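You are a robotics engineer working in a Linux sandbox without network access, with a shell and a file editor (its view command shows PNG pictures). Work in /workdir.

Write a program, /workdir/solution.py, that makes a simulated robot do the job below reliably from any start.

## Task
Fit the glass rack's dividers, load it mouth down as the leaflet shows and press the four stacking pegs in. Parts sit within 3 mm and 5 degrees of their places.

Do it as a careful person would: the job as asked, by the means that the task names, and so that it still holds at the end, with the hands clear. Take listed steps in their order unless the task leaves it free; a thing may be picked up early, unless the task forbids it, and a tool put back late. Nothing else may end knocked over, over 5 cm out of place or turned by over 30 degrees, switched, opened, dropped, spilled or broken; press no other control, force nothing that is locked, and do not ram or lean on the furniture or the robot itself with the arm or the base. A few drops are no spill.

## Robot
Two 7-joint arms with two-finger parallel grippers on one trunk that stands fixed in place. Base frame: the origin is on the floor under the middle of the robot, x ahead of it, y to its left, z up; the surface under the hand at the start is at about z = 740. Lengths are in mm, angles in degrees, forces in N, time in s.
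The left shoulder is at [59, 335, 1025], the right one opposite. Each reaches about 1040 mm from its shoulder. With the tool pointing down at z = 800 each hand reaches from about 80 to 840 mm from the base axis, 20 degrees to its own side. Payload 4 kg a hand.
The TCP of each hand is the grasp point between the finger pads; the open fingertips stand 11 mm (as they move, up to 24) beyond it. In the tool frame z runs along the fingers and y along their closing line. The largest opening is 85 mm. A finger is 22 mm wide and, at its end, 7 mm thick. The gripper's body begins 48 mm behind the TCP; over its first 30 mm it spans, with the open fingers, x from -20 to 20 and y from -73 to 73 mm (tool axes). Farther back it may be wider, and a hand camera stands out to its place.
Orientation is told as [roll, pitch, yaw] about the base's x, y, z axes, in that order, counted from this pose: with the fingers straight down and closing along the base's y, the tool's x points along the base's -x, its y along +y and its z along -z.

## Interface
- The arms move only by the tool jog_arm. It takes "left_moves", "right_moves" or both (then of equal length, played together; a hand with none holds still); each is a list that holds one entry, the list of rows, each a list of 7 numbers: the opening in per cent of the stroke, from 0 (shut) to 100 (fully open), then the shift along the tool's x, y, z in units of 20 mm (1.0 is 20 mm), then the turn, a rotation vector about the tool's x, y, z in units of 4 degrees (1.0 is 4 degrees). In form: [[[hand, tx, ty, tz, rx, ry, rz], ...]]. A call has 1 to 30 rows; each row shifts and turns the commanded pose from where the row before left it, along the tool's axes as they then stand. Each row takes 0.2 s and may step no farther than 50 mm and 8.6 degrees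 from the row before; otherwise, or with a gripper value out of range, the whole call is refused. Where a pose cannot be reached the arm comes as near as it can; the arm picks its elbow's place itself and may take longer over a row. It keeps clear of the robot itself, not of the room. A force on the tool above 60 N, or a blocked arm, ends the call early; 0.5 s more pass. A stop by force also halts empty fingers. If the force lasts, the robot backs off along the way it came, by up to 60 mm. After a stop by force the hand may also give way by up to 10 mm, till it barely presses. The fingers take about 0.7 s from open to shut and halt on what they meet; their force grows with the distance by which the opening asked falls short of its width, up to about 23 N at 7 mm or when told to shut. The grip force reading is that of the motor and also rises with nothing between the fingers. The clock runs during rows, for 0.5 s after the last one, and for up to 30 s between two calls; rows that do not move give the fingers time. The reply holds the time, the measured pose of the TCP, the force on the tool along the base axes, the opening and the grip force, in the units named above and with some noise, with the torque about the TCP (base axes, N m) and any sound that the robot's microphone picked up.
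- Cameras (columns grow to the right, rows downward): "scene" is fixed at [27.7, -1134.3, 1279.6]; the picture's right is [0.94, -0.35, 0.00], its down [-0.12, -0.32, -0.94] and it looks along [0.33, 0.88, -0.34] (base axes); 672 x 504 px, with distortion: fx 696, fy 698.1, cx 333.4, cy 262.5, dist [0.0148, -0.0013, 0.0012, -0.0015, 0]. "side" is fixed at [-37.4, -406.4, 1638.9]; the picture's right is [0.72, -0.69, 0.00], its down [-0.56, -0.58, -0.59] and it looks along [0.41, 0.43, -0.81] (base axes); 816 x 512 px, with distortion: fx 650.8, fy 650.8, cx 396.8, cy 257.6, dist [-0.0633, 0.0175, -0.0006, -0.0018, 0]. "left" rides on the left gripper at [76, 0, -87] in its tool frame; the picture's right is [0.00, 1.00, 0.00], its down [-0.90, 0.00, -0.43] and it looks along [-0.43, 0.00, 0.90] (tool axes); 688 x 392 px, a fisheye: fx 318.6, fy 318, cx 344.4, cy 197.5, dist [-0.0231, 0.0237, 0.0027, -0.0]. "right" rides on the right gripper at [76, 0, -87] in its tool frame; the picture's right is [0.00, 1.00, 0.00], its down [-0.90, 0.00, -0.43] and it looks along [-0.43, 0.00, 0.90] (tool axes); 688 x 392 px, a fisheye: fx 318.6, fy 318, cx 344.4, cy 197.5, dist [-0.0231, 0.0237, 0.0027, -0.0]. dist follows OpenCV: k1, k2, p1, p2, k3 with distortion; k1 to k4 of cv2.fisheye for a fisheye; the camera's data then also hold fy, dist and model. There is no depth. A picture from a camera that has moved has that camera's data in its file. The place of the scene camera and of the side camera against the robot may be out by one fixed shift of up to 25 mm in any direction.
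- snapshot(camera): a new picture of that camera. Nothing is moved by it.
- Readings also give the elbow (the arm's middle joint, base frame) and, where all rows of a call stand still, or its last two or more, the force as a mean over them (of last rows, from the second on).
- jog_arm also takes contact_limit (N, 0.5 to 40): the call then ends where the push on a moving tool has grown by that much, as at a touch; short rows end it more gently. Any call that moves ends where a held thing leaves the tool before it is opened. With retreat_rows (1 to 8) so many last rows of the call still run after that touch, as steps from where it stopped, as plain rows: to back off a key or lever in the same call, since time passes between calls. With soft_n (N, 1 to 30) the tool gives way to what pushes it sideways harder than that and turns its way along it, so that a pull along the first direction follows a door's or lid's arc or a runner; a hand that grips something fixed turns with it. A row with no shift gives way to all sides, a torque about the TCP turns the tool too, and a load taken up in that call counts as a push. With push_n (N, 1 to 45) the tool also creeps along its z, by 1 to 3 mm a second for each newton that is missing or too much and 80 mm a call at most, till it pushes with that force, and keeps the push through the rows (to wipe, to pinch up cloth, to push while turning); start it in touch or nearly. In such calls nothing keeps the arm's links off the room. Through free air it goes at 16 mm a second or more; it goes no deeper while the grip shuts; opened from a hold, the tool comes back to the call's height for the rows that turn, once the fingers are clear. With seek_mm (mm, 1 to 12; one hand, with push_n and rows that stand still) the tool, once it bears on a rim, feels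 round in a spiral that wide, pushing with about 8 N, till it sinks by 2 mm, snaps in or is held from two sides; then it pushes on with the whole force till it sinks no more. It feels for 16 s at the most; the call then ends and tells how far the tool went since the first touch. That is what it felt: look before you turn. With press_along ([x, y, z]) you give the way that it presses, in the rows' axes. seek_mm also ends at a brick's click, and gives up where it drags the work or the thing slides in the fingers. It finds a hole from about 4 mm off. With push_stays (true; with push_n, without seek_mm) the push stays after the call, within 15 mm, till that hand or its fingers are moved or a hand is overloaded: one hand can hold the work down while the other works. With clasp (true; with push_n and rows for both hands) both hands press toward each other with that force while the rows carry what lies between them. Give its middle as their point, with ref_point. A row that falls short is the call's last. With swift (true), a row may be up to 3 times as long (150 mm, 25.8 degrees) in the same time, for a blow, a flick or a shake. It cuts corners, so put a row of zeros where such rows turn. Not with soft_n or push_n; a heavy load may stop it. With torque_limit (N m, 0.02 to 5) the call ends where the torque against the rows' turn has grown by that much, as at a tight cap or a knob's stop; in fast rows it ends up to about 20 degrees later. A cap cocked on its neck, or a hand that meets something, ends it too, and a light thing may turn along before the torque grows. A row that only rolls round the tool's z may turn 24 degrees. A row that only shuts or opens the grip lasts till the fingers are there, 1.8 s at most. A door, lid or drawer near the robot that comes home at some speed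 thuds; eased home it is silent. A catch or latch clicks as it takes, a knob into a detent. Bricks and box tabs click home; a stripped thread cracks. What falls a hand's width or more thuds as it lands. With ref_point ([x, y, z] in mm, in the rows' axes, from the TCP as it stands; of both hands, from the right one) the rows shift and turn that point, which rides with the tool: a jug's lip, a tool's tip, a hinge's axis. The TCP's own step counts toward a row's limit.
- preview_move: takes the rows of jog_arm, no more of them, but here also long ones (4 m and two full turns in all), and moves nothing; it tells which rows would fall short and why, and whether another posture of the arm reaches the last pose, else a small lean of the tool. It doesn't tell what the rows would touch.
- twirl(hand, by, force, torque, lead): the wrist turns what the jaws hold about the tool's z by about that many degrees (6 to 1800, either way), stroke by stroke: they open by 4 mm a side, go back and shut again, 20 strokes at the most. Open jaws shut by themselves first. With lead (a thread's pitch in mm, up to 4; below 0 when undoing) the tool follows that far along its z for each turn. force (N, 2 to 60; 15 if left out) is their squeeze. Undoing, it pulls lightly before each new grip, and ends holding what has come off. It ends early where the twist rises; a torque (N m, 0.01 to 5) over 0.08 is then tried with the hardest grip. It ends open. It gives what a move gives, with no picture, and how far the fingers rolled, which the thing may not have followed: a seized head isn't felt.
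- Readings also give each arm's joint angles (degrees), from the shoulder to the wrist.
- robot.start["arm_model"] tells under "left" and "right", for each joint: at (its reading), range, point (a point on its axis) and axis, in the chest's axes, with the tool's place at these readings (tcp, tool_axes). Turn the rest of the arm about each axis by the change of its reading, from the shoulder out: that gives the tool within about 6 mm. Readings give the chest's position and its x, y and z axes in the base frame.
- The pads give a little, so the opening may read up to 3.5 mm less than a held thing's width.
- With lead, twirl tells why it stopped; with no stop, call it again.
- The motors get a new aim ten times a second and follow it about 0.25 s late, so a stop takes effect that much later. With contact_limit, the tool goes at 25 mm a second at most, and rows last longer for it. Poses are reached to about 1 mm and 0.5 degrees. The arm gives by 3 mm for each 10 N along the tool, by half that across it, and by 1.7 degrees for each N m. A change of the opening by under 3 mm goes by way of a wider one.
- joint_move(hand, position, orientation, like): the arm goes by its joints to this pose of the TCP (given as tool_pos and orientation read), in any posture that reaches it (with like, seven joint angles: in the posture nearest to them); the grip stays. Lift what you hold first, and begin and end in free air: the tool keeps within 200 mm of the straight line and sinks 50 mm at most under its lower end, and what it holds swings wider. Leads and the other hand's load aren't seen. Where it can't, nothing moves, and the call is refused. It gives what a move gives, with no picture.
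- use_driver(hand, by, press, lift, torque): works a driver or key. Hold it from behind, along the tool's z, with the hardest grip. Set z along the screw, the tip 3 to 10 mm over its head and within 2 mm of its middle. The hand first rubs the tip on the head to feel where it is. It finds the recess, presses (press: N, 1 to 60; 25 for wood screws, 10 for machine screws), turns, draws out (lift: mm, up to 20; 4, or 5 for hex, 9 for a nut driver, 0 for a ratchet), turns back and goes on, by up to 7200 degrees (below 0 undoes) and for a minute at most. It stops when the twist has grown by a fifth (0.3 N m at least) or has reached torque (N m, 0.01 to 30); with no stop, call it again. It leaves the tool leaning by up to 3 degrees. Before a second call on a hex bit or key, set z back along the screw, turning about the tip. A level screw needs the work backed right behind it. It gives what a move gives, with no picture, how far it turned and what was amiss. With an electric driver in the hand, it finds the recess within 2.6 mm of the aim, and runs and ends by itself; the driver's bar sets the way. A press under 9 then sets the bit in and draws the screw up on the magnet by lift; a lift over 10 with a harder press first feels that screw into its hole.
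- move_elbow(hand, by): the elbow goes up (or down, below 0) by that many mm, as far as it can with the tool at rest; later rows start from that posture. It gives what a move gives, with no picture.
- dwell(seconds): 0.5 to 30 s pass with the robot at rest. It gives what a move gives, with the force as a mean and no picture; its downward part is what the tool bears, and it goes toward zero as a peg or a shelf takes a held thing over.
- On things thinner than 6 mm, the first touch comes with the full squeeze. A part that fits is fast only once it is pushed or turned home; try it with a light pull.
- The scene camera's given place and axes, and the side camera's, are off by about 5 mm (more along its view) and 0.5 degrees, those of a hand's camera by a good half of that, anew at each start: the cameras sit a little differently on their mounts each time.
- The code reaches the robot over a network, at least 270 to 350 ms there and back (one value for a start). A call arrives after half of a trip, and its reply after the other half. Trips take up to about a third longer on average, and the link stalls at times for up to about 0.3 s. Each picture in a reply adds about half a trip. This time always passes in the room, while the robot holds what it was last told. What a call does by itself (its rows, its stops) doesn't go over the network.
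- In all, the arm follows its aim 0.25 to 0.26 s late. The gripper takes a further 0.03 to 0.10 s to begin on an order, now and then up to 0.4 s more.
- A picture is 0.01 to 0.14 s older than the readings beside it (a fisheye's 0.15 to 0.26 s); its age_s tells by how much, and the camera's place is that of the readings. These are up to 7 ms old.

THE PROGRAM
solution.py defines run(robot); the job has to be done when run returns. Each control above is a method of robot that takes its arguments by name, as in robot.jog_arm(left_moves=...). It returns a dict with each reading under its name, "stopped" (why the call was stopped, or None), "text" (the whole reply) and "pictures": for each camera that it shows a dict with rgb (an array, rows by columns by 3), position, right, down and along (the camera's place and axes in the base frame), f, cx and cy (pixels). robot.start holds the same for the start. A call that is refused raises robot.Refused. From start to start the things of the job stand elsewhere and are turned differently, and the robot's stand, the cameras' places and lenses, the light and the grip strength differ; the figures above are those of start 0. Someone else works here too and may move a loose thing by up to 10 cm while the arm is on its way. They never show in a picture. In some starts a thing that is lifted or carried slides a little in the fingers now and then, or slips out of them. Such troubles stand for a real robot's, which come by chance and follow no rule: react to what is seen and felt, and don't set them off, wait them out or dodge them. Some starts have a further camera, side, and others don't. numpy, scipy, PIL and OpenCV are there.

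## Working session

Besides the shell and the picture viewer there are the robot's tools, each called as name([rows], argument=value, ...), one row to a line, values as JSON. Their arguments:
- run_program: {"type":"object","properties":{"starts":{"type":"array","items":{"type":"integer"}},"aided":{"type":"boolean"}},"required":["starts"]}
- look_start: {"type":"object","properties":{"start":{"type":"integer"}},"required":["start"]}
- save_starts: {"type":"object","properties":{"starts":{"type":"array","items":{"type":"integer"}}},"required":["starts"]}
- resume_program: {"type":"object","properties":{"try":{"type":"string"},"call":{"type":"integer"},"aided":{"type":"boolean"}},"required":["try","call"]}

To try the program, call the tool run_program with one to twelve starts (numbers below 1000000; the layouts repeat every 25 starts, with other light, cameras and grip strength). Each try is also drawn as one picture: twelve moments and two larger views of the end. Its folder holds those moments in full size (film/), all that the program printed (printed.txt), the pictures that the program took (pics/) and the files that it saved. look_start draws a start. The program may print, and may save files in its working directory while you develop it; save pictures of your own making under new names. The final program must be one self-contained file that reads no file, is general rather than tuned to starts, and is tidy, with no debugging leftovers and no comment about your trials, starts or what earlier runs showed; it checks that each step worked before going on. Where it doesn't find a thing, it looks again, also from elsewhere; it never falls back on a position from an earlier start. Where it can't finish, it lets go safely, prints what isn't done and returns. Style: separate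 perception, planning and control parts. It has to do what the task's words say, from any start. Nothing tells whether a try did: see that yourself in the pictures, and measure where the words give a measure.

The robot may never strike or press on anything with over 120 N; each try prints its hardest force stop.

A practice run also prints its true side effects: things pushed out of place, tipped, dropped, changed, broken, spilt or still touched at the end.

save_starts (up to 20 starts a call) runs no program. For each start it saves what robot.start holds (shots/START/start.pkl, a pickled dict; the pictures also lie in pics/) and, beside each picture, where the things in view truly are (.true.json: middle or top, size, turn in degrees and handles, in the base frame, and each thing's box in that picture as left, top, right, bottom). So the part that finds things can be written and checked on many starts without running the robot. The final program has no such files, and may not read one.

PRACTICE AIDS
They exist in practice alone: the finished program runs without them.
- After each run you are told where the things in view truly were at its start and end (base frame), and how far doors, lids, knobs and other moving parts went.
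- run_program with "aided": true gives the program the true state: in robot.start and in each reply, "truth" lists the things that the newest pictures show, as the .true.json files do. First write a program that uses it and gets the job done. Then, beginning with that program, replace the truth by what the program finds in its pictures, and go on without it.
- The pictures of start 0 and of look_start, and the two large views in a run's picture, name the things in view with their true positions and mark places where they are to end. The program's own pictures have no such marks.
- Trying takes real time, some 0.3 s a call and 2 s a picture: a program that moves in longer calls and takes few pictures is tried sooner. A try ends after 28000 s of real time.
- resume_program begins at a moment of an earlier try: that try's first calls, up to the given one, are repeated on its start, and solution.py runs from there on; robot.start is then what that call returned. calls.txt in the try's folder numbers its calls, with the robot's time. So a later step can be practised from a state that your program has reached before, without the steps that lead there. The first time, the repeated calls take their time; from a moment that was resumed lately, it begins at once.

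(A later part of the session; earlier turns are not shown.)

```bash
cd /workdir; cat src/70_job.py
```

```text
@dataclass
class Load:
    """A part in a hand, with its pose in the tool's frame; if that is awkward, it has to be gripped anew."""
    arm: Arm
    kind: str
    in_hand: Pose
    awkward: bool

    @property
    def part(self):
        return Part(self.kind, self.arm.pose @ self.in_hand)

    def tool_for(self, pose):
        return pose @ self.in_hand.inverse()


class Job:
    """Takes the leaflet's steps one by one, checks each, and starts a step anew after a setback."""

    def __init__(self, robot):
        self.robot = robot
        readings = dict(robot.start)
        left, right = (Arm(robot, side, readings) for side in SIDES)
        left.other, right.other = right, left
        self.arms = {"left": left, "right": right}
        self.scene = Scene()
        self.planner = Planner(self.scene, robot.start)
        self.load = None
        self.last_seen = None
        self.dropped = False

    # ---- Moving about

    @property
    def hands(self):
        return {side: arm.pose for side, arm in self.arms.items()}

    def carries(self, arm):
        return bool(self.load) and self.load.arm is arm

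    def check_hold(self):
        load = self.load
        if load and ("left the tool" in load.arm.stopped or load.arm.opening < 0.5 * grip_width(load.kind, load.in_hand)):
            self.load, self.last_seen, self.dropped = None, load.part, True
            raise Setback(f"the {NAMES[load.kind]} slipped out of the fingers")

    def go(self, arm, *waypoints, step=40.0):
        arrived = arm.move(*waypoints, step=step)
        self.check_hold()
        if not arrived:
            raise Setback(f"the {arm.side} hand did not get where it was sent")

    def way(self, arm, goal):
        load = Part(self.load.kind, self.load.in_hand).surface() if self.carries(arm) else None
        others = arm.other.block() + ([self.load.part] if self.carries(arm.other) else [])
        return self.planner.route(arm.side, arm.aim, goal, max(arm.opening, arm.asked), load, others)

    def reach(self, arm, *goals):
        """Goes over the things on the table to the first of the goals that has a free way; tells whether one had."""
        for goal in goals:
            way = self.way(arm, goal)
            if way and arm.can_pass(way):
                self.go(arm, *way, step=28.0 if self.carries(arm) else 45.0)
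                return True
        return False

    def travel(self, arm, *goals):
        """Like reach; if need be, by way of the parking spot and with the other hand out of the way."""
        if self.reach(arm, *goals):
            return
        self.park(arm, untwist=True)
        if self.reach(arm, *goals):
            return
        if not self.carries(arm.other):
            self.park(arm.other)
        if not self.reach(arm, *goals):
            raise Setback(f"there is no free way for the {arm.side} hand")

    def park(self, arm, untwist=False):
        """Takes a hand high up to its own side, and sets its arm's posture right there if it needs that."""
        y = SIDES[arm.side] * 450 + (self.scene.rack.p[1] / 3 if self.scene.rack else 0)
        spot = Pose(np.array([445.0, y, TABLE + 290]), tool_axes(0))
        there = np.linalg.norm(arm.pose.p - spot.p) < 20 or self.reach(arm, spot)
        if not there:
            inward = np.array([min(arm.pose.p[0], 480), *arm.pose.p[1:]])
            self.reach(arm, *(Pose(np.array([x, y, z]), arm.pose.R) for z in (spot.p[2], spot.p[2] - 50)
                              for x, y, _ in (spot.p, (spot.p + inward) / 2, inward)))
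        if (untwist or arm.twisted or not there) and arm.pose.p[2] > TABLE + 225:
            arm.untwist(spot.p)
            self.check_hold()

    def look_at(self, point, distance, arm=None, earlier=()):
        """A picture from over a point, by the hand on that side."""
        arm = arm or self.arms["left" if point[1] > self.scene.rack.p[1] - 40 else "right"]
        if np.linalg.norm((arm.other.pose.p - point)[:2]) < 330:
            self.park(arm.other)
        arm.asked = STROKE
        self.travel(arm, *self.planner.viewpoints(arm.side, point, arm.pose, distance, earlier))
        return arm.look()

    # ---- Getting to know the scene

    def find_rack(self):
        left, right = self.arms.values()
        left.asked = right.asked = STROKE
        self.park(right)
        if left.twisted:
            self.park(left)
        views = [right.look()]
        for x, y in ((420, 60), (400, -80), (470, 200)):
            self.go(left, Pose(np.array([x, y, TABLE + 300.0]), tool_axes(0)))
            views.append(left.look())
            rack = face_tag(views, search_rack(views))
            self.scene.leaflet = find_leaflet(views)
            if rack and self.scene.leaflet:
                self.scene.rack = rack
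                return
        raise Setback("the rack and the leaflet were not both seen")

    def calibrate(self, arm, anchor):
        """Fits a camera's mount from views all round the rack. The anchor's arm gives the frame for both."""
        scene, sign, views = self.scene, SIDES[arm.side], []
        self.park(arm.other)
        arm.asked = STROKE
        for yaw, lean, x, y, distance in ((0, 0, 0, 120, 260), (0, 0, 0, 0, 230), (0, 22, -30, 0, 240),
                                          (90, -22, 0, 0, 240), (180, -22, 0, 0, 240), (180, -10, -20, 130, 260)):
            R = tool_axes(sign * yaw, lean)
            aimed = scene.rack.p + [x, sign * y, RACK_WALL]
            tool = Pose(aimed - distance * R @ turn(EY, -17) @ EZ - R @ CAMERA_ON_TOOL, R)
            if self.reach(arm, tool):
                views.append(arm.look())
        mount, rack, share = fit_mount(views, search_known_rack(views, scene.rack))
        if len(views) < 4 or share < 0.6:
            raise Setback("the rack did not keep its place in the pictures")
        shift = (scene.rack.p - rack.p) * [1, 1, 0]
        shift = (0 if anchor or np.linalg.norm(shift) > 2 else shift) + (TABLE - rack.p[2]) * EZ
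        arm.set_mount(np.append(mount, shift))
        scene.rack = rack.shifted(shift)
        for view in views:
            view.set_mount(arm.mount)
        return views

    def survey(self):
        scene = self.scene
        self.find_rack()
        views = {}
        for arm in self.arms.values():
            views[arm.side] = self.calibrate(arm, anchor=arm.side == "left")
            beside = scene.rack.p[1] + SIDES[arm.side] * 300
            for x in (660, 380):
                views[arm.side].append(self.look_at(np.array([x, beside, TABLE]), 350.0, arm))
        scene.leaflet = find_leaflet(views["left"][:4] + views["right"][:4]) or scene.leaflet
        plan = read_plan(views["left"] + views["right"], scene.leaflet)
        if not plan:
            view = self.look_at(scene.leaflet.page.apply([*PAGE_PLAN, 0]) - 60 * EX, 260.0)
            plan = read_plan([view], find_leaflet([view]) or scene.leaflet)
        if not plan:
            raise Setback("the leaflet's plan could not be read")
        scene.places = rack_places(plan)
        for kinds in (("green", "brass", "blue", "yellow"), SEARCH_ORDER):
            scene.find_trays([view for side in SIDES for view in views[side][:1] + views[side][-3:]])
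            scene.loose = []
            for kind, side in itertools.product(kinds, SIDES):
                centre = (560, scene.rack.p[1] + SIDES[side] * 290)
                scene.discover(views[side][:1] + views[side][-3:], kind, centre, (360, 330))
        for kind in COUNT:
            self.search(kind, COUNT[kind], 4)
        return True

    def search(self, kind, wanted, most=99):
        """Looks from more places until as many loose parts of a kind are known as are wanted."""
        scene = self.scene
        y = scene.rack.p[1]
        spots = [np.array([x, y + aside, TABLE]) for aside in (0, 280, -280, 480, -480) for x in (340, 560, 780)
                 if abs(aside) > PAGE_HALF or x < scene.leaflet.pose.p[0]]
        if self.last_seen:
            here = np.array([*self.last_seen.middle[:2], TABLE])
            spots = [here] + sorted(spots, key=lambda spot: np.linalg.norm(spot - here))
        for spot in spots[:most]:
            if sum(part.kind == kind for part in scene.loose) >= wanted:
                break
            with suppress(Setback):
                views = [self.look_at(spot, 320.0)]
                stray = stray_spot(views[0], kind, spot, scene.obstacles())
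                if stray is not None:
                    views = self.look_round(stray, views)
                    scene.examine(views, kind, stray)
                scene.recheck(views, spot, 200.0)

    def look_round(self, point, views):
        """Adds closer pictures of a point from other sides."""
        for _ in range(3):
            with suppress(Setback):
                views = views + [self.look_at(point, 250.0, earlier=views[1:])]
        return views

    # ---- Picking up

    def post_lookout(self, arm, part, busy):
        """Puts the idle hand where its camera sees the part arrive, clear of the poses in which the other is busy."""
        avoid = [block for tool in busy for block in arm.other.block(tool)]
        arm.asked = STROKE
        spots = self.planner.lookouts(arm.side, part, arm.pose, avoid)
        if any(spot.near(arm.pose, 45, 15) for spot in spots) and self.planner.room([arm.pose], STROKE, avoid) > 3:
            return
        if not self.load and spots and not self.way(arm, spots[0]):
            self.park(arm.other)
        if not self.reach(arm, *spots):
            self.park(arm, untwist=True)
            self.reach(arm, *spots)

    def can_follow(self, plan):
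        """Posts the other hand for a plan and tells whether the arm can then go all its way."""
        arm, kind, hover = self.arms[plan.side], plan.part.kind, backed(plan.tool, HIGH_HOVER)
        if plan.end is None:
            self.park(arm.other)
            onward = [raised(plan.tool, HIGH_HOVER)]
        else:
            arrival = raised(plan.end, entry_height(kind))
            self.post_lookout(arm.other, Part(kind, arrival @ plan.grip.inverse()), [hover, plan.tool, arrival])
            load = Part(kind, plan.grip.inverse()).surface()
            onward = self.planner.route(arm.side, plan.tool, arrival, plan.opening, load, arm.other.block(), plan.part)
            onward = onward and [*onward, plan.end]
        there = onward and self.way(arm, hover)
        return bool(there) and arm.can_pass([*there, plan.tool, *onward])

    def choose_fetch(self, kind, targets):
        """The best plan that the arm can follow, and whether the part has to be gripped anew after it."""
        scene = self.scene
        if self.dropped:
            self.dropped = False
            self.search(kind, sum(part.kind == kind for part in scene.loose) + 1, 4)
        self.search(kind, 1)
        parts = sorted((part for part in scene.loose if part.kind == kind), key=lambda part: (
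            part.tilt < 5, not scene.over_rack(part.middle), np.linalg.norm(part.middle - scene.rack.p)))
        for part in parts:
            detours = [None] if kind in DIVIDERS else self.planner.stopovers(part, targets, self.hands)
            for goals in itertools.chain([targets], detours):
                for plan in self.planner.fetches(part, goals, self.hands)[:10]:
                    if self.can_follow(plan):
                        return plan, goals is not targets
        scene.loose = [part for part in scene.loose if part not in parts]
        self.last_seen = parts[0] if parts else None
        raise Setback(f"no {NAMES[kind]} was found where a hand can take it")

    def close_on(self, arm, kind, tool, grip):
        """Goes the last of the way to a part and shuts the fingers; tells whether they hold it as was planned."""
        arm.settle(backed(tool, LOW_HOVER), within=0.8)
        if arm.feel_to(tool, 4.0, 2.5) > 4.0:
            raise Setback(f"the fingers met something on their way to the {NAMES[kind]}")
        arm.settle(tool, within=0.8, tries=1)
        arm.grip(0)
        off = arm.opening - grip_width(kind, grip.inverse())
        return -5 < off < 7 if kind in GLASSES else -2.4 < off < 1.3

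    def take_up(self, arm, kind, pose, awkward):
        in_hand = arm.pose.inverse() @ pose
        self.load = Load(arm, kind, in_hand.shifted(-Part(kind, in_hand).middle[1] * EY), awkward)

    def fetch(self, kind, targets):
        """Picks up a part of this kind, looking twice on the way down whether it is still there."""
        scene = self.scene
        for arm in self.arms.values():
            if arm.twisted:
                self.park(arm)
        plan, awkward = self.choose_fetch(kind, targets)
        arm, part = self.arms[plan.side], plan.part
        arm.asked = plan.opening
        self.travel(arm, backed(plan.tool, HIGH_HOVER))
        self.last_seen, planned = part, plan.tool
        views = [arm.look()]
        scene.recheck(views, part.middle, 110.0)
        if (part not in scene.loose or np.linalg.norm(plan.tool.p - planned.p) > 12
                or self.planner.pick_room(part, plan.tool, plan.opening) < 0.3):
            raise Setback(f"the {NAMES[kind]} or its neighbours are not where they were")
        self.go(arm, backed(plan.tool, LOW_HOVER), step=25.0)
        views.append(arm.look())
        if scene.refit(views[1:], part).fit < FAINT_FIT:
            self.go(arm, backed(plan.tool, HIGH_HOVER))
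            scene.recheck([arm.look()], part.middle, 110.0)
            raise Setback(f"the {NAMES[kind]} is no longer under the hand")
        part.pose = scene.refit(views, part).pose
        held = self.close_on(arm, kind, plan.tool, plan.grip)
        if held or arm.opening < 0.3 * grip_width(kind, plan.grip.inverse()):
            scene.loose.remove(part)
            scene.mirages += [] if held else [(kind, part.middle)]
        if not held:
            raise Setback(f"the fingers did not close on the {NAMES[kind]}")
        self.take_up(arm, kind, skewed(part, plan.skew), awkward)

    # ---- Gripping anew

    def hand_over(self):
        """Passes a divider to the other hand, which takes it by its upper edge."""
        load, giver, taker = self.load, self.load.arm, self.load.arm.other
        self.park(taker, untwist=True)
        taker.asked = HANDOVER_OPENING
        for pose, grip in self.planner.handovers(giver.side, load.kind, load.in_hand, self.hands):
            if self.reach(giver, load.tool_for(pose)) and self.reach(taker, backed(pose @ grip, HANDOVER_GAP)):
                break
        else:
            raise Setback(f"the {NAMES[load.kind]} cannot be passed to the other hand")
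        try:
            for gap in (HIGH_HOVER, LOW_HOVER):
                self.sight(rack_too=False)
                self.go(taker, backed(load.part.pose @ grip, gap), step=20.0)
            self.sight(rack_too=False)
            if not self.close_on(taker, load.kind, load.part.pose @ grip, grip):
                raise Setback(f"the fingers did not close on the {NAMES[load.kind]}")
        except Setback:
            taker.draw_back(HANDOVER_GAP)
            raise
        self.take_up(taker, load.kind, load.part.pose, False)
        giver.draw_back(HANDOVER_GAP)
        self.park(giver)

    def put_down(self, targets):
        """Sets the load on a free spot, from which it can be picked up in a better way."""
        load, arm = self.load, self.load.arm
        self.park(arm.other)
        poses = (pose for poses in self.planner.stopovers(load.part, targets, self.hands)
                 for _, _, pose in self.planner.seats(arm.side, load.kind, load.in_hand, poses, arm.pose))
        for pose in poses:
            above = raised(load.tool_for(pose), 40)
            if arm.can_pass([*(self.way(arm, above) or [above]), load.tool_for(pose)]) and self.reach(arm, above):
                break
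        else:
            self.park(arm, untwist=True)
            raise Setback(f"there is no spot to put the {NAMES[load.kind]} down on")
        self.sight(rack_too=False)
        tool = load.tool_for(pose)
        self.go(arm, raised(tool, 15), step=10.0)
        arm.feel_to(raised(tool, -5), 2.5, 9.0)
        self.check_hold()
        self.scene.loose.append(Part(load.kind, pose, 1.0))
        self.let_go()

    # ---- Putting in

    def sight(self, rack_too=True):
        """Measures the rack and the held part with both cameras; gives how far the part had slid."""
        load, scene = self.load, self.scene
        views = [load.arm.look(), load.arm.other.look()]
        if rack_too and not scene.follow_rack(views, [load.part]):
            raise Setback("the rack is not to be seen where it was")
        held = fit_held(views, load.kind, load.arm.pose, load.in_hand, scene.obstacles())
        slid = np.linalg.norm(held.surface() - Part(load.kind, load.in_hand).surface(), axis=1).max()
        if held.fit < FAINT_FIT:
            return 0.0
        load.in_hand = held.pose
        return slid

    def bring(self, places):
        """Carries the load over one of the places; gives that place and the part's seat in the rack's frame."""
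        load, scene, arm = self.load, self.scene, self.load.arm
        rise, parked = entry_height(load.kind), False
        for _ in range(5):
            targets = [scene.rack @ place.pose for place in places]
            for _, index, seat in self.planner.seats(arm.side, load.kind, load.in_hand, targets, arm.pose):
                arrival = raised(load.tool_for(seat), rise)
                if arm.can_pass([*(self.way(arm, arrival) or [arrival]), load.tool_for(seat)]):
                    break
            else:
                if not parked:
                    parked = True
                    self.park(arm, untwist=True)
                    self.park(arm.other)
                    continue
                load.awkward = True
                raise Setback(f"the {NAMES[load.kind]} cannot be put in as it is held")
            self.post_lookout(arm.other, Part(load.kind, raised(seat, rise)), [arm.pose, arrival])
            if not self.reach(arm, arrival):
                self.travel(arm, arrival)
                self.post_lookout(arm.other, load.part, [arrival])
            seat = scene.rack.inverse() @ seat
            self.sight()
            if np.linalg.norm(raised(load.tool_for(scene.rack @ seat), rise).p - arrival.p) < 6:
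                return places[index], seat
        raise Setback(f"the {NAMES[load.kind]} keeps shifting")

    def thread_in(self, seat):
        """Enters a divider one end first and sets that end against the wall, which leaves all the play to the other."""
        load, arm = self.load, self.load.arm
        first = -1 if seat.R[0, 0] > 0 else 1
        tools = [load.tool_for(seat @ Pose(np.array([first * shift, 0, DIVIDER_HEIGHT - depth]), turn(EY, first * tilt)))
                 for depth, shift, tilt in ((-12, -2.2, 3.5), (0, -2.2, 3.5), (0, 1.5, 3.5), (10, 1.5, 1.5), (18, 0, 0))]
        self.go(arm, tools[0])
        arm.settle(tools[0], within=0.7, tries=2)
        return arm.move(*tools[1:], step=4.0, contact_limit=10.0)

    def lower(self, seat):
        """Lowers a divider or a glass until it stands on its seat; tells whether it got there."""
        load, arm = self.load, self.load.arm
        tool, divider = load.tool_for(seat), load.kind in DIVIDERS
        if divider:
            self.thread_in(seat)
        else:
            self.go(arm, raised(tool, DIVIDER_HEIGHT + 7))
            arm.settle(raised(tool, DIVIDER_HEIGHT + 7), within=1.0)
        self.check_hold()
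        left = arm.feel_to(raised(tool, 9), 10.0 if divider else 4.0, 3.0)
        self.check_hold()
        if left > 3:
            return False
        for tries_left in range(4, -1, -1):
            if not divider:
                arm.settle(raised(tool, 6), within=0.7)
            left = arm.feel_to(raised(tool, -4), 10.0 if divider else 3.0, 6.5)
            self.check_hold()
            if divider or left > 9 or not tries_left or np.linalg.norm((load.part.pose.p - seat.p)[:2]) < 1.3:
                return left < 9

    def press_in(self, place, seat):
        """Presses a peg home, feeling round for the hole if it meets the rim; tells whether it went in."""
        arm, tool = self.load.arm, self.load.tool_for(seat)

        def proud():
            self.check_hold()
            return arm.pose.p[2] - tool.p[2]

        self.go(arm, raised(tool, PIN + 4))
        arm.settle(raised(tool, PIN + 4))
        arm.feel_to(raised(tool, PIN - 6), 4.0, 8.0)
        sounds = arm.press(PEG_PUSH, proud() + 4)
        if "snap" not in sounds and proud() > 7:
            sounds += arm.seek(12.0, 4.0)
            sounds += arm.press(PEG_PUSH, proud() + 4)
        place.pressed = "snap" in sounds
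        return place.pressed or proud() < 7

    def let_go(self):
        load, self.load = self.load, None
        load.arm.ease()
        load.arm.grip(load.arm.opening + release_gap(load.kind))
        self.last_seen = load.part
        self.go(load.arm, raised(load.arm.aim, 30), raised(load.arm.aim, HIGH_HOVER), step=20.0)

    def put_in(self, places):
        scene, arm, kind = self.scene, self.load.arm, self.load.kind
        place, seat = self.bring(places)
        if not (self.press_in(place, scene.rack @ seat) if kind == "peg" else self.lower(scene.rack @ seat)):
            self.go(arm, raised(self.load.tool_for(scene.rack @ seat), entry_height(kind)), step=10.0)
            raise Setback(f"the {NAMES[kind]} met something on its way in")
        place.filled = place.pose
        self.let_go()
        self.inspect([arm.look(), arm.other.look()], [place])
        return bool(place.filled)

    # ---- Checking

    def closer_look(self, place):
        """Measures the part at a place from two more sides."""
        scene = self.scene
        part, views = Part(place.kind, scene.rack @ place.pose), []
        for arm in self.arms.values():
            self.post_lookout(arm, part, [])
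            views.append(arm.look())
        with suppress(Setback):
            views.append(self.look_at(part.middle, 220.0))
        scene.follow_rack(views)
        return scene.measure(views, place)

    def push_home(self, part):
        """Presses on a peg or on a divider's higher half with the shut fingertips; tells whether it could."""
        tops = part.pose.apply([[x, 0, part.height] for x in ((-60, 60) if part.kind in DIVIDERS else (0,))])
        for side, tool in self.planner.pushes(part, tops[tops[:, 2].argmax()]):
            arm = self.arms[side]
            self.park(arm.other)
            if arm.can_pass([raised(tool, 40), tool]):
                arm.asked = 0
                self.travel(arm, raised(tool, 40))
                self.go(arm, raised(tool, 6), step=15.0)
                arm.settle(raised(tool, 6), within=1.0)
                arm.feel_to(raised(tool, -8), 3.0, 14.0)
                arm.press(PEG_PUSH + 8, PIN)
                self.go(arm, raised(tool, HIGH_HOVER), step=20.0)
                return True
        return False

    def inspect(self, views, places):
        """Measures the parts at these places and pushes home what stands proud. What sits amiss counts as loose."""
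        scene = self.scene
        scene.follow_rack(views)
        for place, part in [(place, scene.measure(views, place)) for place in places]:
            if not place.holds(part):
                part = self.closer_look(place)
            for _ in range(2):
                if not place.holds(part) and place.stands_proud(part):
                    place.pressed |= self.push_home(Part(part.kind, scene.rack @ part.pose))
                    part = self.closer_look(place)
            stuck = place.kind == "peg" and place.stands_proud(part)
            place.filled = part.pose if place.holds(part) or stuck else None
            if not place.filled and part.fit > FAINT_FIT:
                scene.loose.append(Part(part.kind, scene.rack @ part.pose, part.fit))

    # ---- The whole job

    def recover(self):
        """Lifts the empty hands clear after a setback."""
        for arm in self.arms.values():
            if not self.carries(arm) and arm.pose.p[2] < TABLE + 130:
                if arm.asked == 0:
                    arm.grip(arm.opening + 10)
                arm.move(raised(arm.pose, min(HIGH_HOVER, TABLE + 160 - arm.pose.p[2])), step=20.0)

    def attempt(self, step, tries):
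        """Repeats a step until it tells that it has worked; after more than one setback the arms start afresh."""
        reasons = []
        for _ in range(tries):
            self.planner.daring = 8.0 * len(reasons)
            try:
                if len(reasons) > 1:
                    for arm in self.arms.values():
                        self.park(arm, untwist=not self.carries(arm))
                if step():
                    return
            except Setback as setback:
                reasons.append(str(setback))
                self.recover()
        raise Setback(reasons[-1] if reasons else "a part does not stay in its place")

    def fill_next(self):
        """Works on the first place that is still empty; tells whether one more is filled."""
        empty = [place for place in self.scene.places if not place.filled]
        if not empty:
            return True
        kind = self.load.kind if self.load else empty[0].kind
        places = [place for place in empty if place.kind == kind]
        targets = [self.scene.rack @ place.pose for place in places]
        if not self.load:
            self.fetch(kind, targets)
        if self.load.awkward and kind not in DIVIDERS:
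            self.put_down(targets)
            return False
        if self.load.awkward:
            self.hand_over()
        return self.put_in(places)

    def final_check(self):
        middle = self.scene.rack.p + RACK_WALL * EZ
        views = [self.look_at(middle + 60 * SIDES[arm.side] * EY, 280.0, arm) for arm in self.arms.values()]
        self.inspect(views, self.scene.places)
        return True

    def do(self):
        self.attempt(self.survey, 4)
        places = self.scene.places
        for _ in range(4):
            while not all(place.filled for place in places):
                self.attempt(self.fill_next, 12)
            self.attempt(self.final_check, 3)
            if all(place.filled for place in places):
                break

    def stand_clear(self):
        """Puts down what is still held and takes both hands away."""
        if self.load and self.load.kind not in DIVIDERS:
            with suppress(Setback):
                self.put_down([])
        if self.load:
            with suppress(Setback):
                self.load.arm.feel_to(raised(self.load.arm.pose, TABLE - self.load.part.surface()[:, 2].min()), 2.5, 999)
                self.let_go()
        self.recover()
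        for arm in self.arms.values():
            with suppress(Setback):
                self.park(arm)


def run(robot):
    job = Job(robot)
    try:
        job.do()
    except Setback as setback:
        print(f"Stopped: {setback}.")
    job.stand_clear()
    for kind, count in COUNT.items():
        missing = count - sum(place.kind == kind and place.done for place in job.scene.places)
        if missing:
            print(f"Not done: {missing} of {count} of the kind '{NAMES[kind]}' not seen in place.")
```

```bash
cd /workdir; cat src/40_scene.py src/50_plan.py
```

```text
# ---- What is known of the scene

SEARCH_ORDER = ("green", "brass", "blue", "yellow", "peg", "clear")


@dataclass(eq=False)
class Place:
    """Where a part belongs and, once it is there, how it truly sits; both in the rack's frame."""
    kind: str
    pose: Pose
    filled: Pose = None
    pressed: bool = False

    def error(self, part):
        """How far a part is off the place: sideways and upward in mm, and its turn in degrees."""
        shift = part.middle - Part(self.kind, self.pose).middle
        twist = wrap(part.pose.yaw - self.pose.yaw, 180) if self.kind in DIVIDERS else 0.0
        return np.hypot(*shift[:2]), shift[2], np.hypot(part.tilt, twist)

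    def holds(self, part):
        aside, up, turned = self.error(part)
        if self.kind == "peg":
            return self.pressed and part.fit > FAINT_FIT and aside < 3 and up < 4.5 and turned < 6
        return part.fit > FAINT_FIT and aside < 2.4 and up < 2.6 and turned < 3.5

    def stands_proud(self, part):
        aside, up, turned = self.error(part)
        entered = part.fit > FAINT_FIT and aside < 4 and turned < 12
        return entered and (self.kind == "peg" or (self.kind in DIVIDERS and up > 1))

    @property
    def done(self):
        return bool(self.filled) and self.holds(Part(self.kind, self.filled, 1.0))


def rack_places(plan):
    """All places in the order of the leaflet's steps."""
    places = [Place("blue", level_pose(x, 0, RACK_FLOOR, 90)) for x in (GUIDE, -GUIDE)]
    places += [Place("yellow", level_pose(0, y, RACK_FLOOR, 0)) for y in (GUIDE, -GUIDE)]
    places += [Place(kind, level_pose(*cell, RACK_FLOOR, 0)) for kind in GLASSES for cell in plan if plan[cell] == kind]
    return places + [Place("peg", level_pose(x, y, RACK_TOP - PIN, 0)) for x in (POST, -POST) for y in (POST, -POST)]


class Scene:
    """The rack, the leaflet and the parts, kept up to date from the pictures."""

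    def __init__(self):
        self.rack = None
        self.leaflet = None
        self.trays = []
        self.fittings = []
        self.places = []
        self.loose = []
        self.mirages = []

    def seated(self, but=None):
        return [Part(place.kind, self.rack @ place.filled) for place in self.places if place.filled and place is not but]

    def things(self, but=None):
        return [part for part in self.loose if part is not but] + self.seated(but)

    def obstacles(self, but=None):
        return (self.things(but) + (rack_blocks(self.rack) if self.rack else [])
                + ([self.leaflet] if self.leaflet else []))

    def missing(self, kind):
        return COUNT[kind] - sum(part.kind == kind for part in self.things())

    def floor(self, points):
        """The height of the table, or of the tray or the rack's floor on it, under these points."""
        height = np.full(np.shape(points)[:-1], TABLE)
        for pose, half, thickness in [(tray, TRAY_HALF, TRAY) for tray in self.trays] + [(self.rack, RACK_INNER, RACK_FLOOR)]:
            height = np.where(np.all(np.abs(pose.local(points)[..., :2]) < half, axis=-1), TABLE + thickness, height)
        return height

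    def find_trays(self, views):
        """Finds the trays round the dividers and the glasses that are known; the blue dividers tell the way round."""
        feet = {kind: [part.pose.p for part in self.loose if part.kind == kind] for kind in COUNT}
        self.trays, self.fittings = [], []
        if feet["blue"] and feet["yellow"]:
            blue, yellow = (np.mean(feet[kind], axis=0) for kind in DIVIDERS)
            row = level_pose(*(blue + yellow)[:2] / 2, TABLE, heading(blue - yellow))
            self.trays.append(find_tray(views, [row @ level_pose(-np.mean(TRAY_SLOTS), 0, 0, 0)]))
            self.fittings += tray_blocks(self.trays[-1], fitted=True)
        if feet["green"] and feet["brass"]:
            x, y, _ = np.median(feet["green"] + feet["brass"], axis=0)
            yaw = self.trays[0].yaw if self.trays else 0
            self.trays.append(find_tray(views, [level_pose(x, y, TABLE, yaw + more) for more in (0, 90)]))
            self.fittings += tray_blocks(self.trays[-1], fitted=False)

    def over_rack(self, point, margin=0.0):
        return np.abs(self.rack.local(point)[:2]).max() < RACK_OUTER + margin

    def follow_rack(self, views, hiding=()):
        """Finds the rack where it was, or else wherever it has been moved to; tells whether it did."""
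        for reaches in ((3, 2, 2), (9, 6, 4, 2.5, 2)):
            rack, share = fit_rack(views, self.rack, self.things() + list(hiding), reaches)
            if share > RACK_FIT:
                self.rack = rack
                return True
        rack = search_known_rack(views, self.rack)
        carried = [Part(place.kind, rack @ place.filled) for place in self.places if place.filled]
        rack, share = fit_rack(views, rack, self.loose + carried + list(hiding), (9, 6, 4, 2.5, 2))
        if share > RACK_FIT:
            self.rack = rack
        return share > RACK_FIT

    def refit(self, views, part):
        return refit(views, part, self.floor, self.obstacles(but=part))

    def has_room(self, part):
        inner = part.middle + 0.6 * (part.surface() - part.middle)
        return (clearance(self.obstacles(), inner) > -1.0
                and all(kind != part.kind or np.linalg.norm(spot - part.middle) > 10 for kind, spot in self.mirages))

    def admit(self, views, found):
        """Takes up the found parts that fit well; one too many of a kind has to fit clearly better than another."""
        for part in sorted(found, key=lambda p: -p.fit):
            known = [each for each in self.loose if each.kind == part.kind]
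            rival = min(known, key=lambda p: p.fit) if known and self.missing(part.kind) <= 0 else None
            if (rival or self.missing(part.kind) > 0) and self.has_room(part):
                part = self.refit(views, part)
                if part.fit > max(GOOD_FIT, rival.fit + 0.1 if rival else 0):
                    self.loose = [each for each in self.loose if each is not rival] + [part]

    def discover(self, views, kind, centre, reach):
        """Looks near the centre for parts of a kind that stand or lie, unless all of them are surely known."""
        if self.missing(kind) <= 0 and all(part.fit > DOUBTFUL_FIT for part in self.loose if part.kind == kind):
            return
        taken = self.obstacles()
        found = find_standing(views, kind, centre, reach, self.floor, taken)
        if kind == "peg" or (kind in GLASSES and np.max(reach) < 260
                             and sum(p.fit > SURE_FIT and self.has_room(p) for p in found) < self.missing(kind)):
            found += find_lying(views, kind, centre, reach, self.floor, taken)
        self.admit(views, found)

    def examine(self, views, kind, centre):
        """Looks for a part at the centre that may have come to rest in any pose."""
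        taken = self.obstacles()
        tumbled = find_tumbled(views, kind, centre, taken)
        tumbled.fit -= 0.08
        level = find_standing(views, kind, centre, 50.0, self.floor, taken)
        self.admit(views, [self.refit(views, part) for part in level] + [tumbled])

    def recheck(self, views, centre, reach):
        """Looks whether the loose parts near the centre are still there, and where those that aren't have gone."""
        for part in list(self.loose):
            if part.distance(centre) > reach or not in_sight(views, part, self.obstacles(but=part)):
                continue
            seen = self.refit(views, part)
            if seen.fit > GOOD_FIT:
                part.pose, part.fit = seen.pose, seen.fit
            else:
                self.loose.remove(part)
        for kind in SEARCH_ORDER:
            self.discover(views, kind, centre, reach + 20)

    def measure(self, views, place):
        """The part that sits at a place as the views show it, in the rack's frame."""
        guess = Part(place.kind, self.rack @ (place.filled or place.pose))
        spread = (1, 1, 1.5, 0.3, 0.7, 0.7) if place.kind in DIVIDERS else (4, 4, 1, 0.7, 0.7, 0)
        if place.kind == "peg":
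            spread = (0.7, 0.7, 4, 1.5, 1.5, 0)
        others = self.obstacles(but=place)
        part = max((fit_part(views, guess, spread, Pose(guess.middle, guess.pose.R), others, reaches)
                    for reaches in ((3, 2.5, 2), (10, 6, 4, 2.5, 2))), key=lambda p: p.fit)
        return Part(part.kind, self.rack.inverse() @ part.pose, part.fit)


# ======================================================================================
# Planning
# ======================================================================================

SIDES = {"left": 1, "right": -1}
HIGH_HOVER, LOW_HOVER = 90.0, 42.0
HANDOVER_GAP, HANDOVER_OPENING = 120.0, 24
ELBOW_SWINGS = np.radians([[20.0], [35.0], [50.0]])


def hand_angles(side, R):
    """The tool's lean as a level rotation vector, and its yaw counted within what this arm's wrist turns through."""
    axis = np.cross(-EZ, R[:, 2])
    lean = unit(axis) * angle_between(-EZ, R[:, 2])
    middle = 135.0 * SIDES[side]
    return np.array([lean[0], lean[1], middle + wrap(heading(from_rotvec(-lean) @ R @ -EX) - middle)])


def path_through(side, waypoints, step, turn_step=8.4):
    """Poses along straight lines through the waypoints, no more than a step apart, each waypoint twice."""
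    poses = []
    for a, b in zip(waypoints, waypoints[1:]):
        first, last = hand_angles(side, a.R), hand_angles(side, b.R)
        change = np.hypot(*(last - first)[:2]) + abs(last[2] - first[2])
        count = int(max(1, np.ceil(np.linalg.norm(b.p - a.p) / step), np.ceil(change / turn_step)))
        poses += poses[-1:]
        for share in np.arange(1, count + 1) / count:
            x, y, yaw = first + share * (last - first)
            poses.append(Pose(a.p + share * (b.p - a.p), from_rotvec([x, y, 0]) @ tool_axes(yaw)))
    return poses


def backed(tool, by):
    return tool.shifted(-by * tool.R[:, 2])


def raised(tool, by):
    return tool.shifted(by * EZ)


def entry_height(kind):
    """How far over its seat a part is held while the cameras check it."""
    return PIN + 16 if kind == "peg" else DIVIDER_HEIGHT + 18


def release_gap(kind):
    return 8.0 if kind in GLASSES else 11.0


def finger_floor(part):
    """How low the fingertips may go beside a part: clear of the trays' rims, unless it lies lower."""
    lowest = part.surface()[:, 2].min() + (-2.6 if part.kind in DIVIDERS else 1.0)
    return TABLE + TRAY_RIM if part.tilt < 20 else min(lowest, TABLE + TRAY_RIM)


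def turns_of(kind):
    """The turns about its upright that leave a part looking the same."""
    return [level_pose(0, 0, 0, yaw) for yaw in range(0, 360, 180 if kind in DIVIDERS else 15)]


def lying_cost(lean):
    """The cost of taking a lying part with the fingers at this angle to its axis."""
    return 25 + 0.4 * min(abs(abs(lean) - 55), abs(abs(lean) - 100) + 10) + 20 * np.cos(np.radians(lean)) ** 6


def divider_grips(tilt):
    """Pinches on a divider's upper edge; if it has fallen, also on its lower edge and across its face."""
    for lean, along in itertools.product((0, 15, -15, 30, -30), (-10, 0, 10, -17, 17, -52, 52, -66, 66, -80, 80)):
        yield abs(lean) + 0.3 * abs(along + 6), tool_axes(0, lean), [along, 0, 40], 12
    if tilt >= 20:
        for lean, along in itertools.product((0, 30, -30), (-66, 66, 0)):
            yield 80 + abs(lean), turn(EX, 180) @ tool_axes(0, lean), [along, 0, 14], 12
        for sign, along, past in itertools.product((1, -1), (-55, 55, -80, 80, -20, 20, 0), (7, 1.8)):
            yield 70 + 0.2 * abs(abs(along) - 55) - past, turn(EX, sign * 90), [along, 0, DIVIDER_HEIGHT / 2], past


def glass_grips(kind, tilt):
    """Grips across a glass near its closed end; if it has fallen, also nearer to its mouth."""
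    top = height_of(kind) - 20
    for lean in range(-165, 181, 15):
        if tilt < 20 and abs(lean) <= 45:
            yield abs(lean), tool_axes(0, lean), [0, 0, 68], 12
        elif tilt >= 20:
            cost = abs(lean) if tilt < 60 else lying_cost(lean)
            yield from ((cost + 0.6 * (top - height), tool_axes(0, lean), [0, 0, height], 12) for height in (top, 25))


def peg_grips(tilt):
    """Grips across a peg's head; for one that lies they end short of the table, and some go from end to end."""
    if tilt < 60:
        yield from ((abs(lean), tool_axes(0, lean), [0, 0, 37], 12) for lean in range(-45, 46, 15))
        return
    for lean, sign in itertools.product(range(30, 151, 15), (1, -1)):
        cos, sin = np.cos(np.radians(lean)), np.sin(np.radians(lean))
        for extra, height, depth in ((0, 37, 7.5), (45, 28, 3.5)):
            past = (depth - 11 * abs(cos)) / sin
            yield extra + lying_cost(lean), tool_axes(0, sign * lean), [0, 0, height - 0.5 * (12 - past) * cos], past
    for sign, (aside, past) in itertools.product((1, -1), ((0, 7.5), (2, 5.3), (-2, 5.3), (5.7, 5.3), (-5.7, 5.3))):
        yield 60 + abs(aside), turn(EX, sign * 90), [aside, 0, height_of("peg") / 2], past


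def grips_for(kind, tilt):
    """Ways to hold a part, the best first: their cost, and the tool's pose in the part's frame.

    They are listed as cost, the tool's axes, a point of the part and how far the fingertips go past it.
    """
    rows = divider_grips(tilt) if kind in DIVIDERS else peg_grips(tilt) if kind == "peg" else glass_grips(kind, tilt)
    grips = [(cost, Pose(np.array(point, float), R), past) for cost, R, point, past in rows]
    return [(cost, backed(grip, fingertip(grip_width(kind, grip.inverse())) - past))
            for cost, grip, past in sorted(grips, key=lambda row: row[0])]


def skewed(part, by):
    """A part's pose once closing fingers have swung it round on the table by so many degrees."""
    return Pose(part.middle, turn(EZ, by)) @ part.pose.shifted(-part.middle)


@dataclass
class Fetch:
    """A plan to pick a part up: which hand holds it how, and where it could then go."""
    cost: float
    side: str
    part: Part
    grip: Pose
    skew: float
    opening: float
    end: Pose

    @property
    def tool(self):
        return skewed(self.part, self.skew) @ self.grip


class Planner:
    """Chooses grips, ways and viewpoints that are within reach and keep the hands clear of things."""

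    def __init__(self, scene, start):
        self.scene = scene
        self.shoulder, self.bones = {}, {}
        chest = Pose(np.array(start["chest position"], float), np.array(start["chest axes"], float).T)
        for side in SIDES:
            model = start["arm_model"][side]
            shoulder, elbow, wrist = np.array(model["point"], float)[[1, 3, 5]]
            self.shoulder[side] = chest.apply(shoulder)
            self.bones[side] = np.linalg.norm([elbow - shoulder, wrist - elbow, model["tcp"] - wrist], axis=1)
        self.random = np.random.default_rng(0)
        self.daring = 0.0

    def whim(self):
        """A random cost that makes plans differ after setbacks."""
< truncated lines 322-358 >
...       for group in (balls[:, 2] > -60, balls[:, 2] <= -60):
                least = clearance(obstacles, points[group], balls[group, 3], least)
            if least < 0:
                break
        return least

    def pick_room(self, part, tool, opening, but=None):
        """The least clearance while the hand comes down on a part, closes on it and lifts it."""
        obstacles, floor = self.scene.obstacles(but or part) + self.scene.fittings, finger_floor(part)
        width = grip_width(part.kind, tool.inverse() @ part.pose)
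        least = self.room([backed(tool, by) for by in (0, 20, LOW_HOVER, HIGH_HOVER)], opening, obstacles, floor)
        for closing, lifts in (((opening + width) / 2, (0,)), (width, (0, 20, LOW_HOVER, HIGH_HOVER))):
            if least > 0:
                least = min(least, self.room([raised(tool, by) for by in lifts], closing, obstacles, floor - 0.5))
        return least

    def best_few(self, options, room_of, count=3):
        """Of (cost, *rest) options the few cheapest, a lack of room counted in; those without room are left out."""
        kept = []
        for cost, *rest in sorted((option for option in options if np.isfinite(option[0])), key=lambda o: o[0]):
            if len(kept) >= count and cost > kept[count - 1][0]:
                break
            room = room_of(*rest)
            if room > 1.0:
                kept = sorted(kept + [(cost + 60 / room - 6, *rest)], key=lambda option: option[0])
        return kept[:count]

    def turn_cost(self, side, a, b):
        return 0.06 * np.abs(hand_angles(side, a.R) - hand_angles(side, b.R)).sum() + self.whim()

    def seats(self, side, kind, in_hand, targets, coming_from, but=None):
        """Ways to set a held part at one of the targets: cost, the target's index and the part's pose there."""
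        options, rise = [], entry_height(kind)
        for index, target in enumerate(targets):
            near_first = 0.03 * (500 - np.linalg.norm(target.p[:2] - self.shoulder[side][:2]))
            for spin in turns_of(kind):
                tool = target @ spin @ in_hand.inverse()
                if tool.R[2, 2] > 0.05 or abs(tool.R[2, 1]) > 0.3:
                    continue
                cost = self.strain(side, tool, raised(tool, rise + 25)) + self.turn_cost(side, coming_from, tool)
                options.append((cost + near_first + 0.03 * SIDES[side] * target.p[1], index, target @ spin))
        obstacles = self.scene.obstacles(but) + self.scene.fittings

        def room_of(_, seat):
            tool = seat @ in_hand.inverse()
            sweep = [raised(tool, by) for by in (0, 20, rise, HIGH_HOVER)]
            return self.room(sweep, grip_width(kind, in_hand) + release_gap(kind), obstacles, finger_floor(Part(kind, seat)))

        return self.best_few(options, room_of)

    def picks(self, side, part, grip, now, but):
        """Ways to come down on a part with this grip: cost, the grip as turned round the part, skew and opening."""
        options, width = [], grip_width(part.kind, grip.inverse())
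        skews = (0, 15, -15, 30, -30) if part.kind == "peg" and part.tilt >= 60 else (0,)
        for skew in skews[:3] if width > 50 else skews:
            pose, span = skewed(part, skew), width + 0.6 * abs(skew)
            for held in (spin @ grip for spin in turns_of(part.kind)):
                tool = pose @ held
                if tool.R[2, 2] < -0.45 and (part.kind in DIVIDERS or abs(tool.R[2, 1]) < 0.3):
                    cost = self.strain(side, tool, backed(tool, HIGH_HOVER), raised(tool, HIGH_HOVER))
                    cost += 0.8 * abs(skew) + self.turn_cost(side, now, tool)
                    options += [(cost + extra, held, skew, span + gap) for extra, gap in ((0, 21), (4, 11), (12, 6))]

        def room_of(held, skew, opening):
            return self.pick_room(part, skewed(part, skew) @ held, opening, but)

        return self.best_few(options, room_of, 2)

    def fetches(self, part, targets, hands, but=None, enough=6):
        """Plans to pick a part up such that it can be set at one of the targets, if any are given; the best first."""
        plans = []
        for (grip_cost, grip), side in itertools.product(grips_for(part.kind, part.tilt), SIDES):
            if len(plans) >= enough and (enough == 1 or grip_cost > plans[enough - 1].cost):
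                break
            picks = self.picks(side, part, grip, hands[side], but)
            if not picks:
                continue
            across = 0.2 * max(0.0, -SIDES[side] * (part.middle[1] - self.scene.rack.p[1]))
            ends = [(0, 0, None)] if targets is None else self.seats(
                side, part.kind, grip.inverse(), targets, part.pose @ picks[0][1], but or part)
            plans += [Fetch(grip_cost + across + cost + end_cost, side, part, *pick, seat and seat @ grip)
                      for (cost, *pick), (end_cost, _, seat) in itertools.product(picks, ends[:2])]
            plans.sort(key=lambda plan: plan.cost)
        return plans

    def route(self, side, start, goal, opening, load=None, others=(), but=None):
        """Waypoints that lead up, across and down to the goal by a short, safe way; None if there are none."""
        balls = np.vstack([hand_balls(round(opening))[::5], body_balls()])
        if load is not None:
            balls = np.vstack([balls, np.column_stack([load, np.zeros(len(load))])])
        tall = list(others) + ([self.scene.leaflet] if self.scene.leaflet else [])
        low = [obstacle for obstacle in self.scene.obstacles(but) if obstacle is not self.scene.leaflet]

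        def gaps(*tools):
            """The room beyond the safe margins: beside the tall things, and over the table and the low ones."""
            points = np.vstack([tool.apply(balls[:, :3]) for tool in tools])
            radii = np.tile(balls[:, 3], len(tools))
            over, under = np.min(points[:, 2] - radii) - TABLE - CLIP_TOP - 12, points[:, 2] - radii < TABLE + 190
            if over > 0 and under.any():
                over = clearance(low, points[under], radii[under], 15) - 14
            return clearance(tall, points, radii, 12) - 8, over

        def column(end, tight):
            free = []
            for tool in (raised(end, by) for by in np.arange(0, 300, 10)):
                beside, over = gaps(tool)
                if beside < tight or self.spare(side, tool) < min(0, self.spare(side, end) - 8):
                    break
                free += [tool] * bool(over > 0)
            return free[:1] + free[1:14:3]

        def free(a, b):
            if (id(a), id(b)) not in tried:
                tools = [a] + path_through(side, [a, b], 15.0)
                beside, over = gaps(*tools)
                leaving, arriving = any(a is tool for tool in exits), any(b is tool for tool in entries)
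                tried[id(a), id(b)] = (over > -1 and beside >= min(tight_start * leaving, tight_goal * arriving)
                                       and min(self.spare(side, tool) for tool in tools[::3]) >= least_spare)
            return tried[id(a), id(b)]

        def length(way):
            points = np.array([tool.p for tool in (start, *way, goal)])
            return np.linalg.norm(np.diff(points, axis=0), axis=1).sum() + 0.5 * points[:, 2].max() + 15 * len(way)

        tight_start, tight_goal = min(0, gaps(start)[0] - 1), np.clip(gaps(goal)[0] - 1, -8, 0)
        least_spare = min(0, self.spare(side, start) - 8)
        exits, entries, tried = column(start, tight_start), column(goal, tight_goal), {}
        if not exits or not entries:
            return None
        detours = [()] + [(via,) for via in self.vias(side, exits[0], entries[0]) if min(gaps(via)) > 0]
        for way in sorted(((a, *detour, b) for a in exits for b in entries for detour in detours), key=length):
            if all(free(a, b) for a, b in zip(way, way[1:])):
                return [*way, goal]
        return None

    def vias(self, side, a, b):
        """Poses by way of which the hand might get from one pose to another."""
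        yaw = (hand_angles(side, a.R)[2] + hand_angles(side, b.R)[2]) / 2
        spots = [point + shift for point in (a.p, (a.p + b.p) / 2, b.p)
                 for shift in (0, -130 * EX, 130 * SIDES[side] * EY, 130 * (SIDES[side] * EY - EX))]
        poses = [Pose(np.array([*spot[:2], z]), R) for spot in spots for R in (a.R, b.R, tool_axes(yaw))
                 for z in (max(a.p[2], b.p[2]), max(min(a.p[2], b.p[2]) + 80, TABLE + 230))]
        return [pose for pose in poses if self.spare(side, pose) > 0]

    def viewpoints(self, side, point, now, distance, earlier=()):
        """Poses from which a hand's camera looks down on a point, from another side than the earlier views."""
        options, obstacles = [], self.scene.obstacles()
        for yaw, lean in itertools.product(range(0, 360, 30), (0, 15, -15, -30, 30)):
            R = tool_axes(yaw, lean)
            sight = R @ turn(EY, -14) @ EZ
            tool = Pose(point - distance * sight - R @ CAMERA_ON_TOOL, R)
            cost = sum(1.5 * max(0.0, 42 - angle_between(sight, point - view.pose.p)) for view in earlier)
            cost += 40 * (self.scene.leaflet.distance(point - np.outer((60, 120, 180), sight)).min() < 10)
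            options.append((self.strain(side, tool) + self.turn_cost(side, now, tool) + 0.3 * abs(lean + 5) + cost, tool))
        return [tool for _, tool in self.best_few(options, lambda tool: self.room([tool], STROKE, obstacles), 5)]

    def lookouts(self, side, part, now, avoid):
        """Poses from which the idle hand's camera sees a part over the rack from aside, the best first."""
        options, sign = [], SIDES[side]
        glance = turn(EY, -12) @ turn(EX, 14 * sign)
        for swing, distance, roll in itertools.product(range(-40, 61, 10), (330, 370, 420), (0, 25, 50)):
            away = turn(EZ, sign * (90 + swing)) @ EX
            sight = from_rotvec(42 * np.cross(EZ, away)) @ tool_axes(sign * swing) @ glance
            R = sight @ turn(EZ, -sign * roll) @ glance.T
            tool = Pose(part.middle - distance * sight[:, 2] - R @ CAMERA_ON_TOOL, R)
            edge_on = abs(unit(sight[:, 2] * [1, 1, 0]) @ part.pose.R[:, 0]) if part.kind in DIVIDERS else 0
            cost = 0.1 * (distance - 330) + 0.05 * (abs(swing) + roll) + 40 * edge_on ** 6
            options.append((self.strain(side, tool) + cost + 0.03 * np.linalg.norm(tool.p - now.p) + self.whim(), tool))
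        obstacles = self.scene.obstacles() + list(avoid)
        return [tool for _, tool in self.best_few(options, lambda tool: self.room([tool], STROKE, obstacles) - 5, 4)]

    def pushes(self, part, point):
        """Sides and poses in which shut fingertips touch this point on a part's top, the best first."""
        options = []
        for side, yaw, lean in itertools.product(SIDES, range(0, 360, 15), (0, 15, -15)):
            tool = backed(Pose(point, tool_axes(part.pose.yaw + yaw, lean)), fingertip(0))
            across = 30 * abs(tool.R[:, 0] @ part.pose.R[:, 0]) if part.kind in DIVIDERS else 0
            options.append((self.strain(side, tool, raised(tool, HIGH_HOVER)) + abs(lean) + across
                            + self.turn_cost(side, Pose(point, TOOL_DOWN), tool), side, tool))
        obstacles = [obstacle for obstacle in self.scene.obstacles() if obstacle.distance(point) > 8]
        found = self.best_few(options, lambda _, tool: self.room([raised(tool, by) for by in (-3, 30)], 0, obstacles), 6)
        return [option[1:] for option in found]

    def free_spots(self, but):
        """Level spots on and beside the trays with room round them, the best few on either side of the rack."""
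        scene, spots = self.scene, []
        others = scene.obstacles(but) + scene.fittings
        for tray in scene.trays:
            points = tray.apply(box_corners(np.arange(-105, 106, 35), (-220, -75, -38, 0, 38, 75, 220), (0,)))
            points[:, 2] = scene.floor(points)
            rooms = np.array([clearance(others, point[None] + 12 * EZ, enough=90) for point in points])
            for _ in range(3):
                best = np.argmax(rooms - 0.1 * np.abs(points[:, 0] - 500))
                spots += [points[best]] * bool(rooms[best] > 50)
                rooms[np.linalg.norm(points - points[best], axis=1) < 80] = 0
        return spots

    def stopovers(self, part, targets, hands):
        """Sets of poses in which a round part can be put down so as to get a better grip on it, the best set first."""
        kind, spots = part.kind, self.free_spots(part)
        standing = [Pose(spot, np.eye(3)) for spot in spots]
        if kind in GLASSES or part.tilt < 45:
            yield standing
        taper = (radius_of(kind, 0.9 * part.height) - radius_of(kind, 0.3 * part.height)) / (0.6 * part.height)
        for spot in sorted(spots, key=lambda spot: np.linalg.norm(spot - part.middle)):
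            middle = spot + radius_of(kind, part.height / 2) * EZ
            axes = [unit(turn(EZ, yaw) @ EX + taper * EZ) for yaw in range(0, 360, 60)]
            lying = [Part(kind, Pose(middle - axis * part.height / 2, axes_around(axis))) for axis in axes]
            onward = targets + standing if kind in GLASSES else targets
            yield [each.pose for each in lying if self.fetches(each, onward, hands, but=part, enough=1)]

    def handovers(self, side, kind, in_hand, hands):
        """Ways to pass a held divider to the other hand: its pose in the air and that hand's grip, the best first."""
        other = next(each for each in SIDES if each != side)
        giver = in_hand.inverse().apply(hand_balls(round(grip_width(kind, in_hand)))[:, :3])
        grips = [(cost, spin @ grip) for cost, grip in grips_for(kind, 0) for spin in turns_of(kind)]
        options, kept = [], 0
        for cost, grip in grips:
            taker = grip.apply(hand_balls(HANDOVER_OPENING)[:, :3])
            gaps = cdist(giver, taker) - hand_balls(HANDOVER_OPENING)[:, 3]
            if np.min(gaps.T - hand_balls(round(grip_width(kind, in_hand)))[:, 3]) < 14:
                continue
            for R in Rotation.random(500, self.random).as_matrix():
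                pose = Pose(np.array([min(self.scene.leaflet.pose.p[0] - 140, 500), 0, TABLE + 260]), R)
                tools = {side: pose @ in_hand.inverse(), other: pose @ grip}
                if all(tool.R[2, 2] < 0.1 and SIDES[each] * tool.R[1, 2] < -0.3 for each, tool in tools.items()):
                    effort = sum(self.strain(each, tool, backed(tool, HANDOVER_GAP)) + 10 * abs(tool.R[0, 2] - 0.3)
                                 + self.turn_cost(each, hands[each], tool) for each, tool in tools.items())
                    options.append((cost + effort, pose, grip))
            kept += 1
            if kept == 6:
                break
        options = sorted((option for option in options if np.isfinite(option[0])), key=lambda option: option[0])
        return [option[1:] for option in options[:8]]
```

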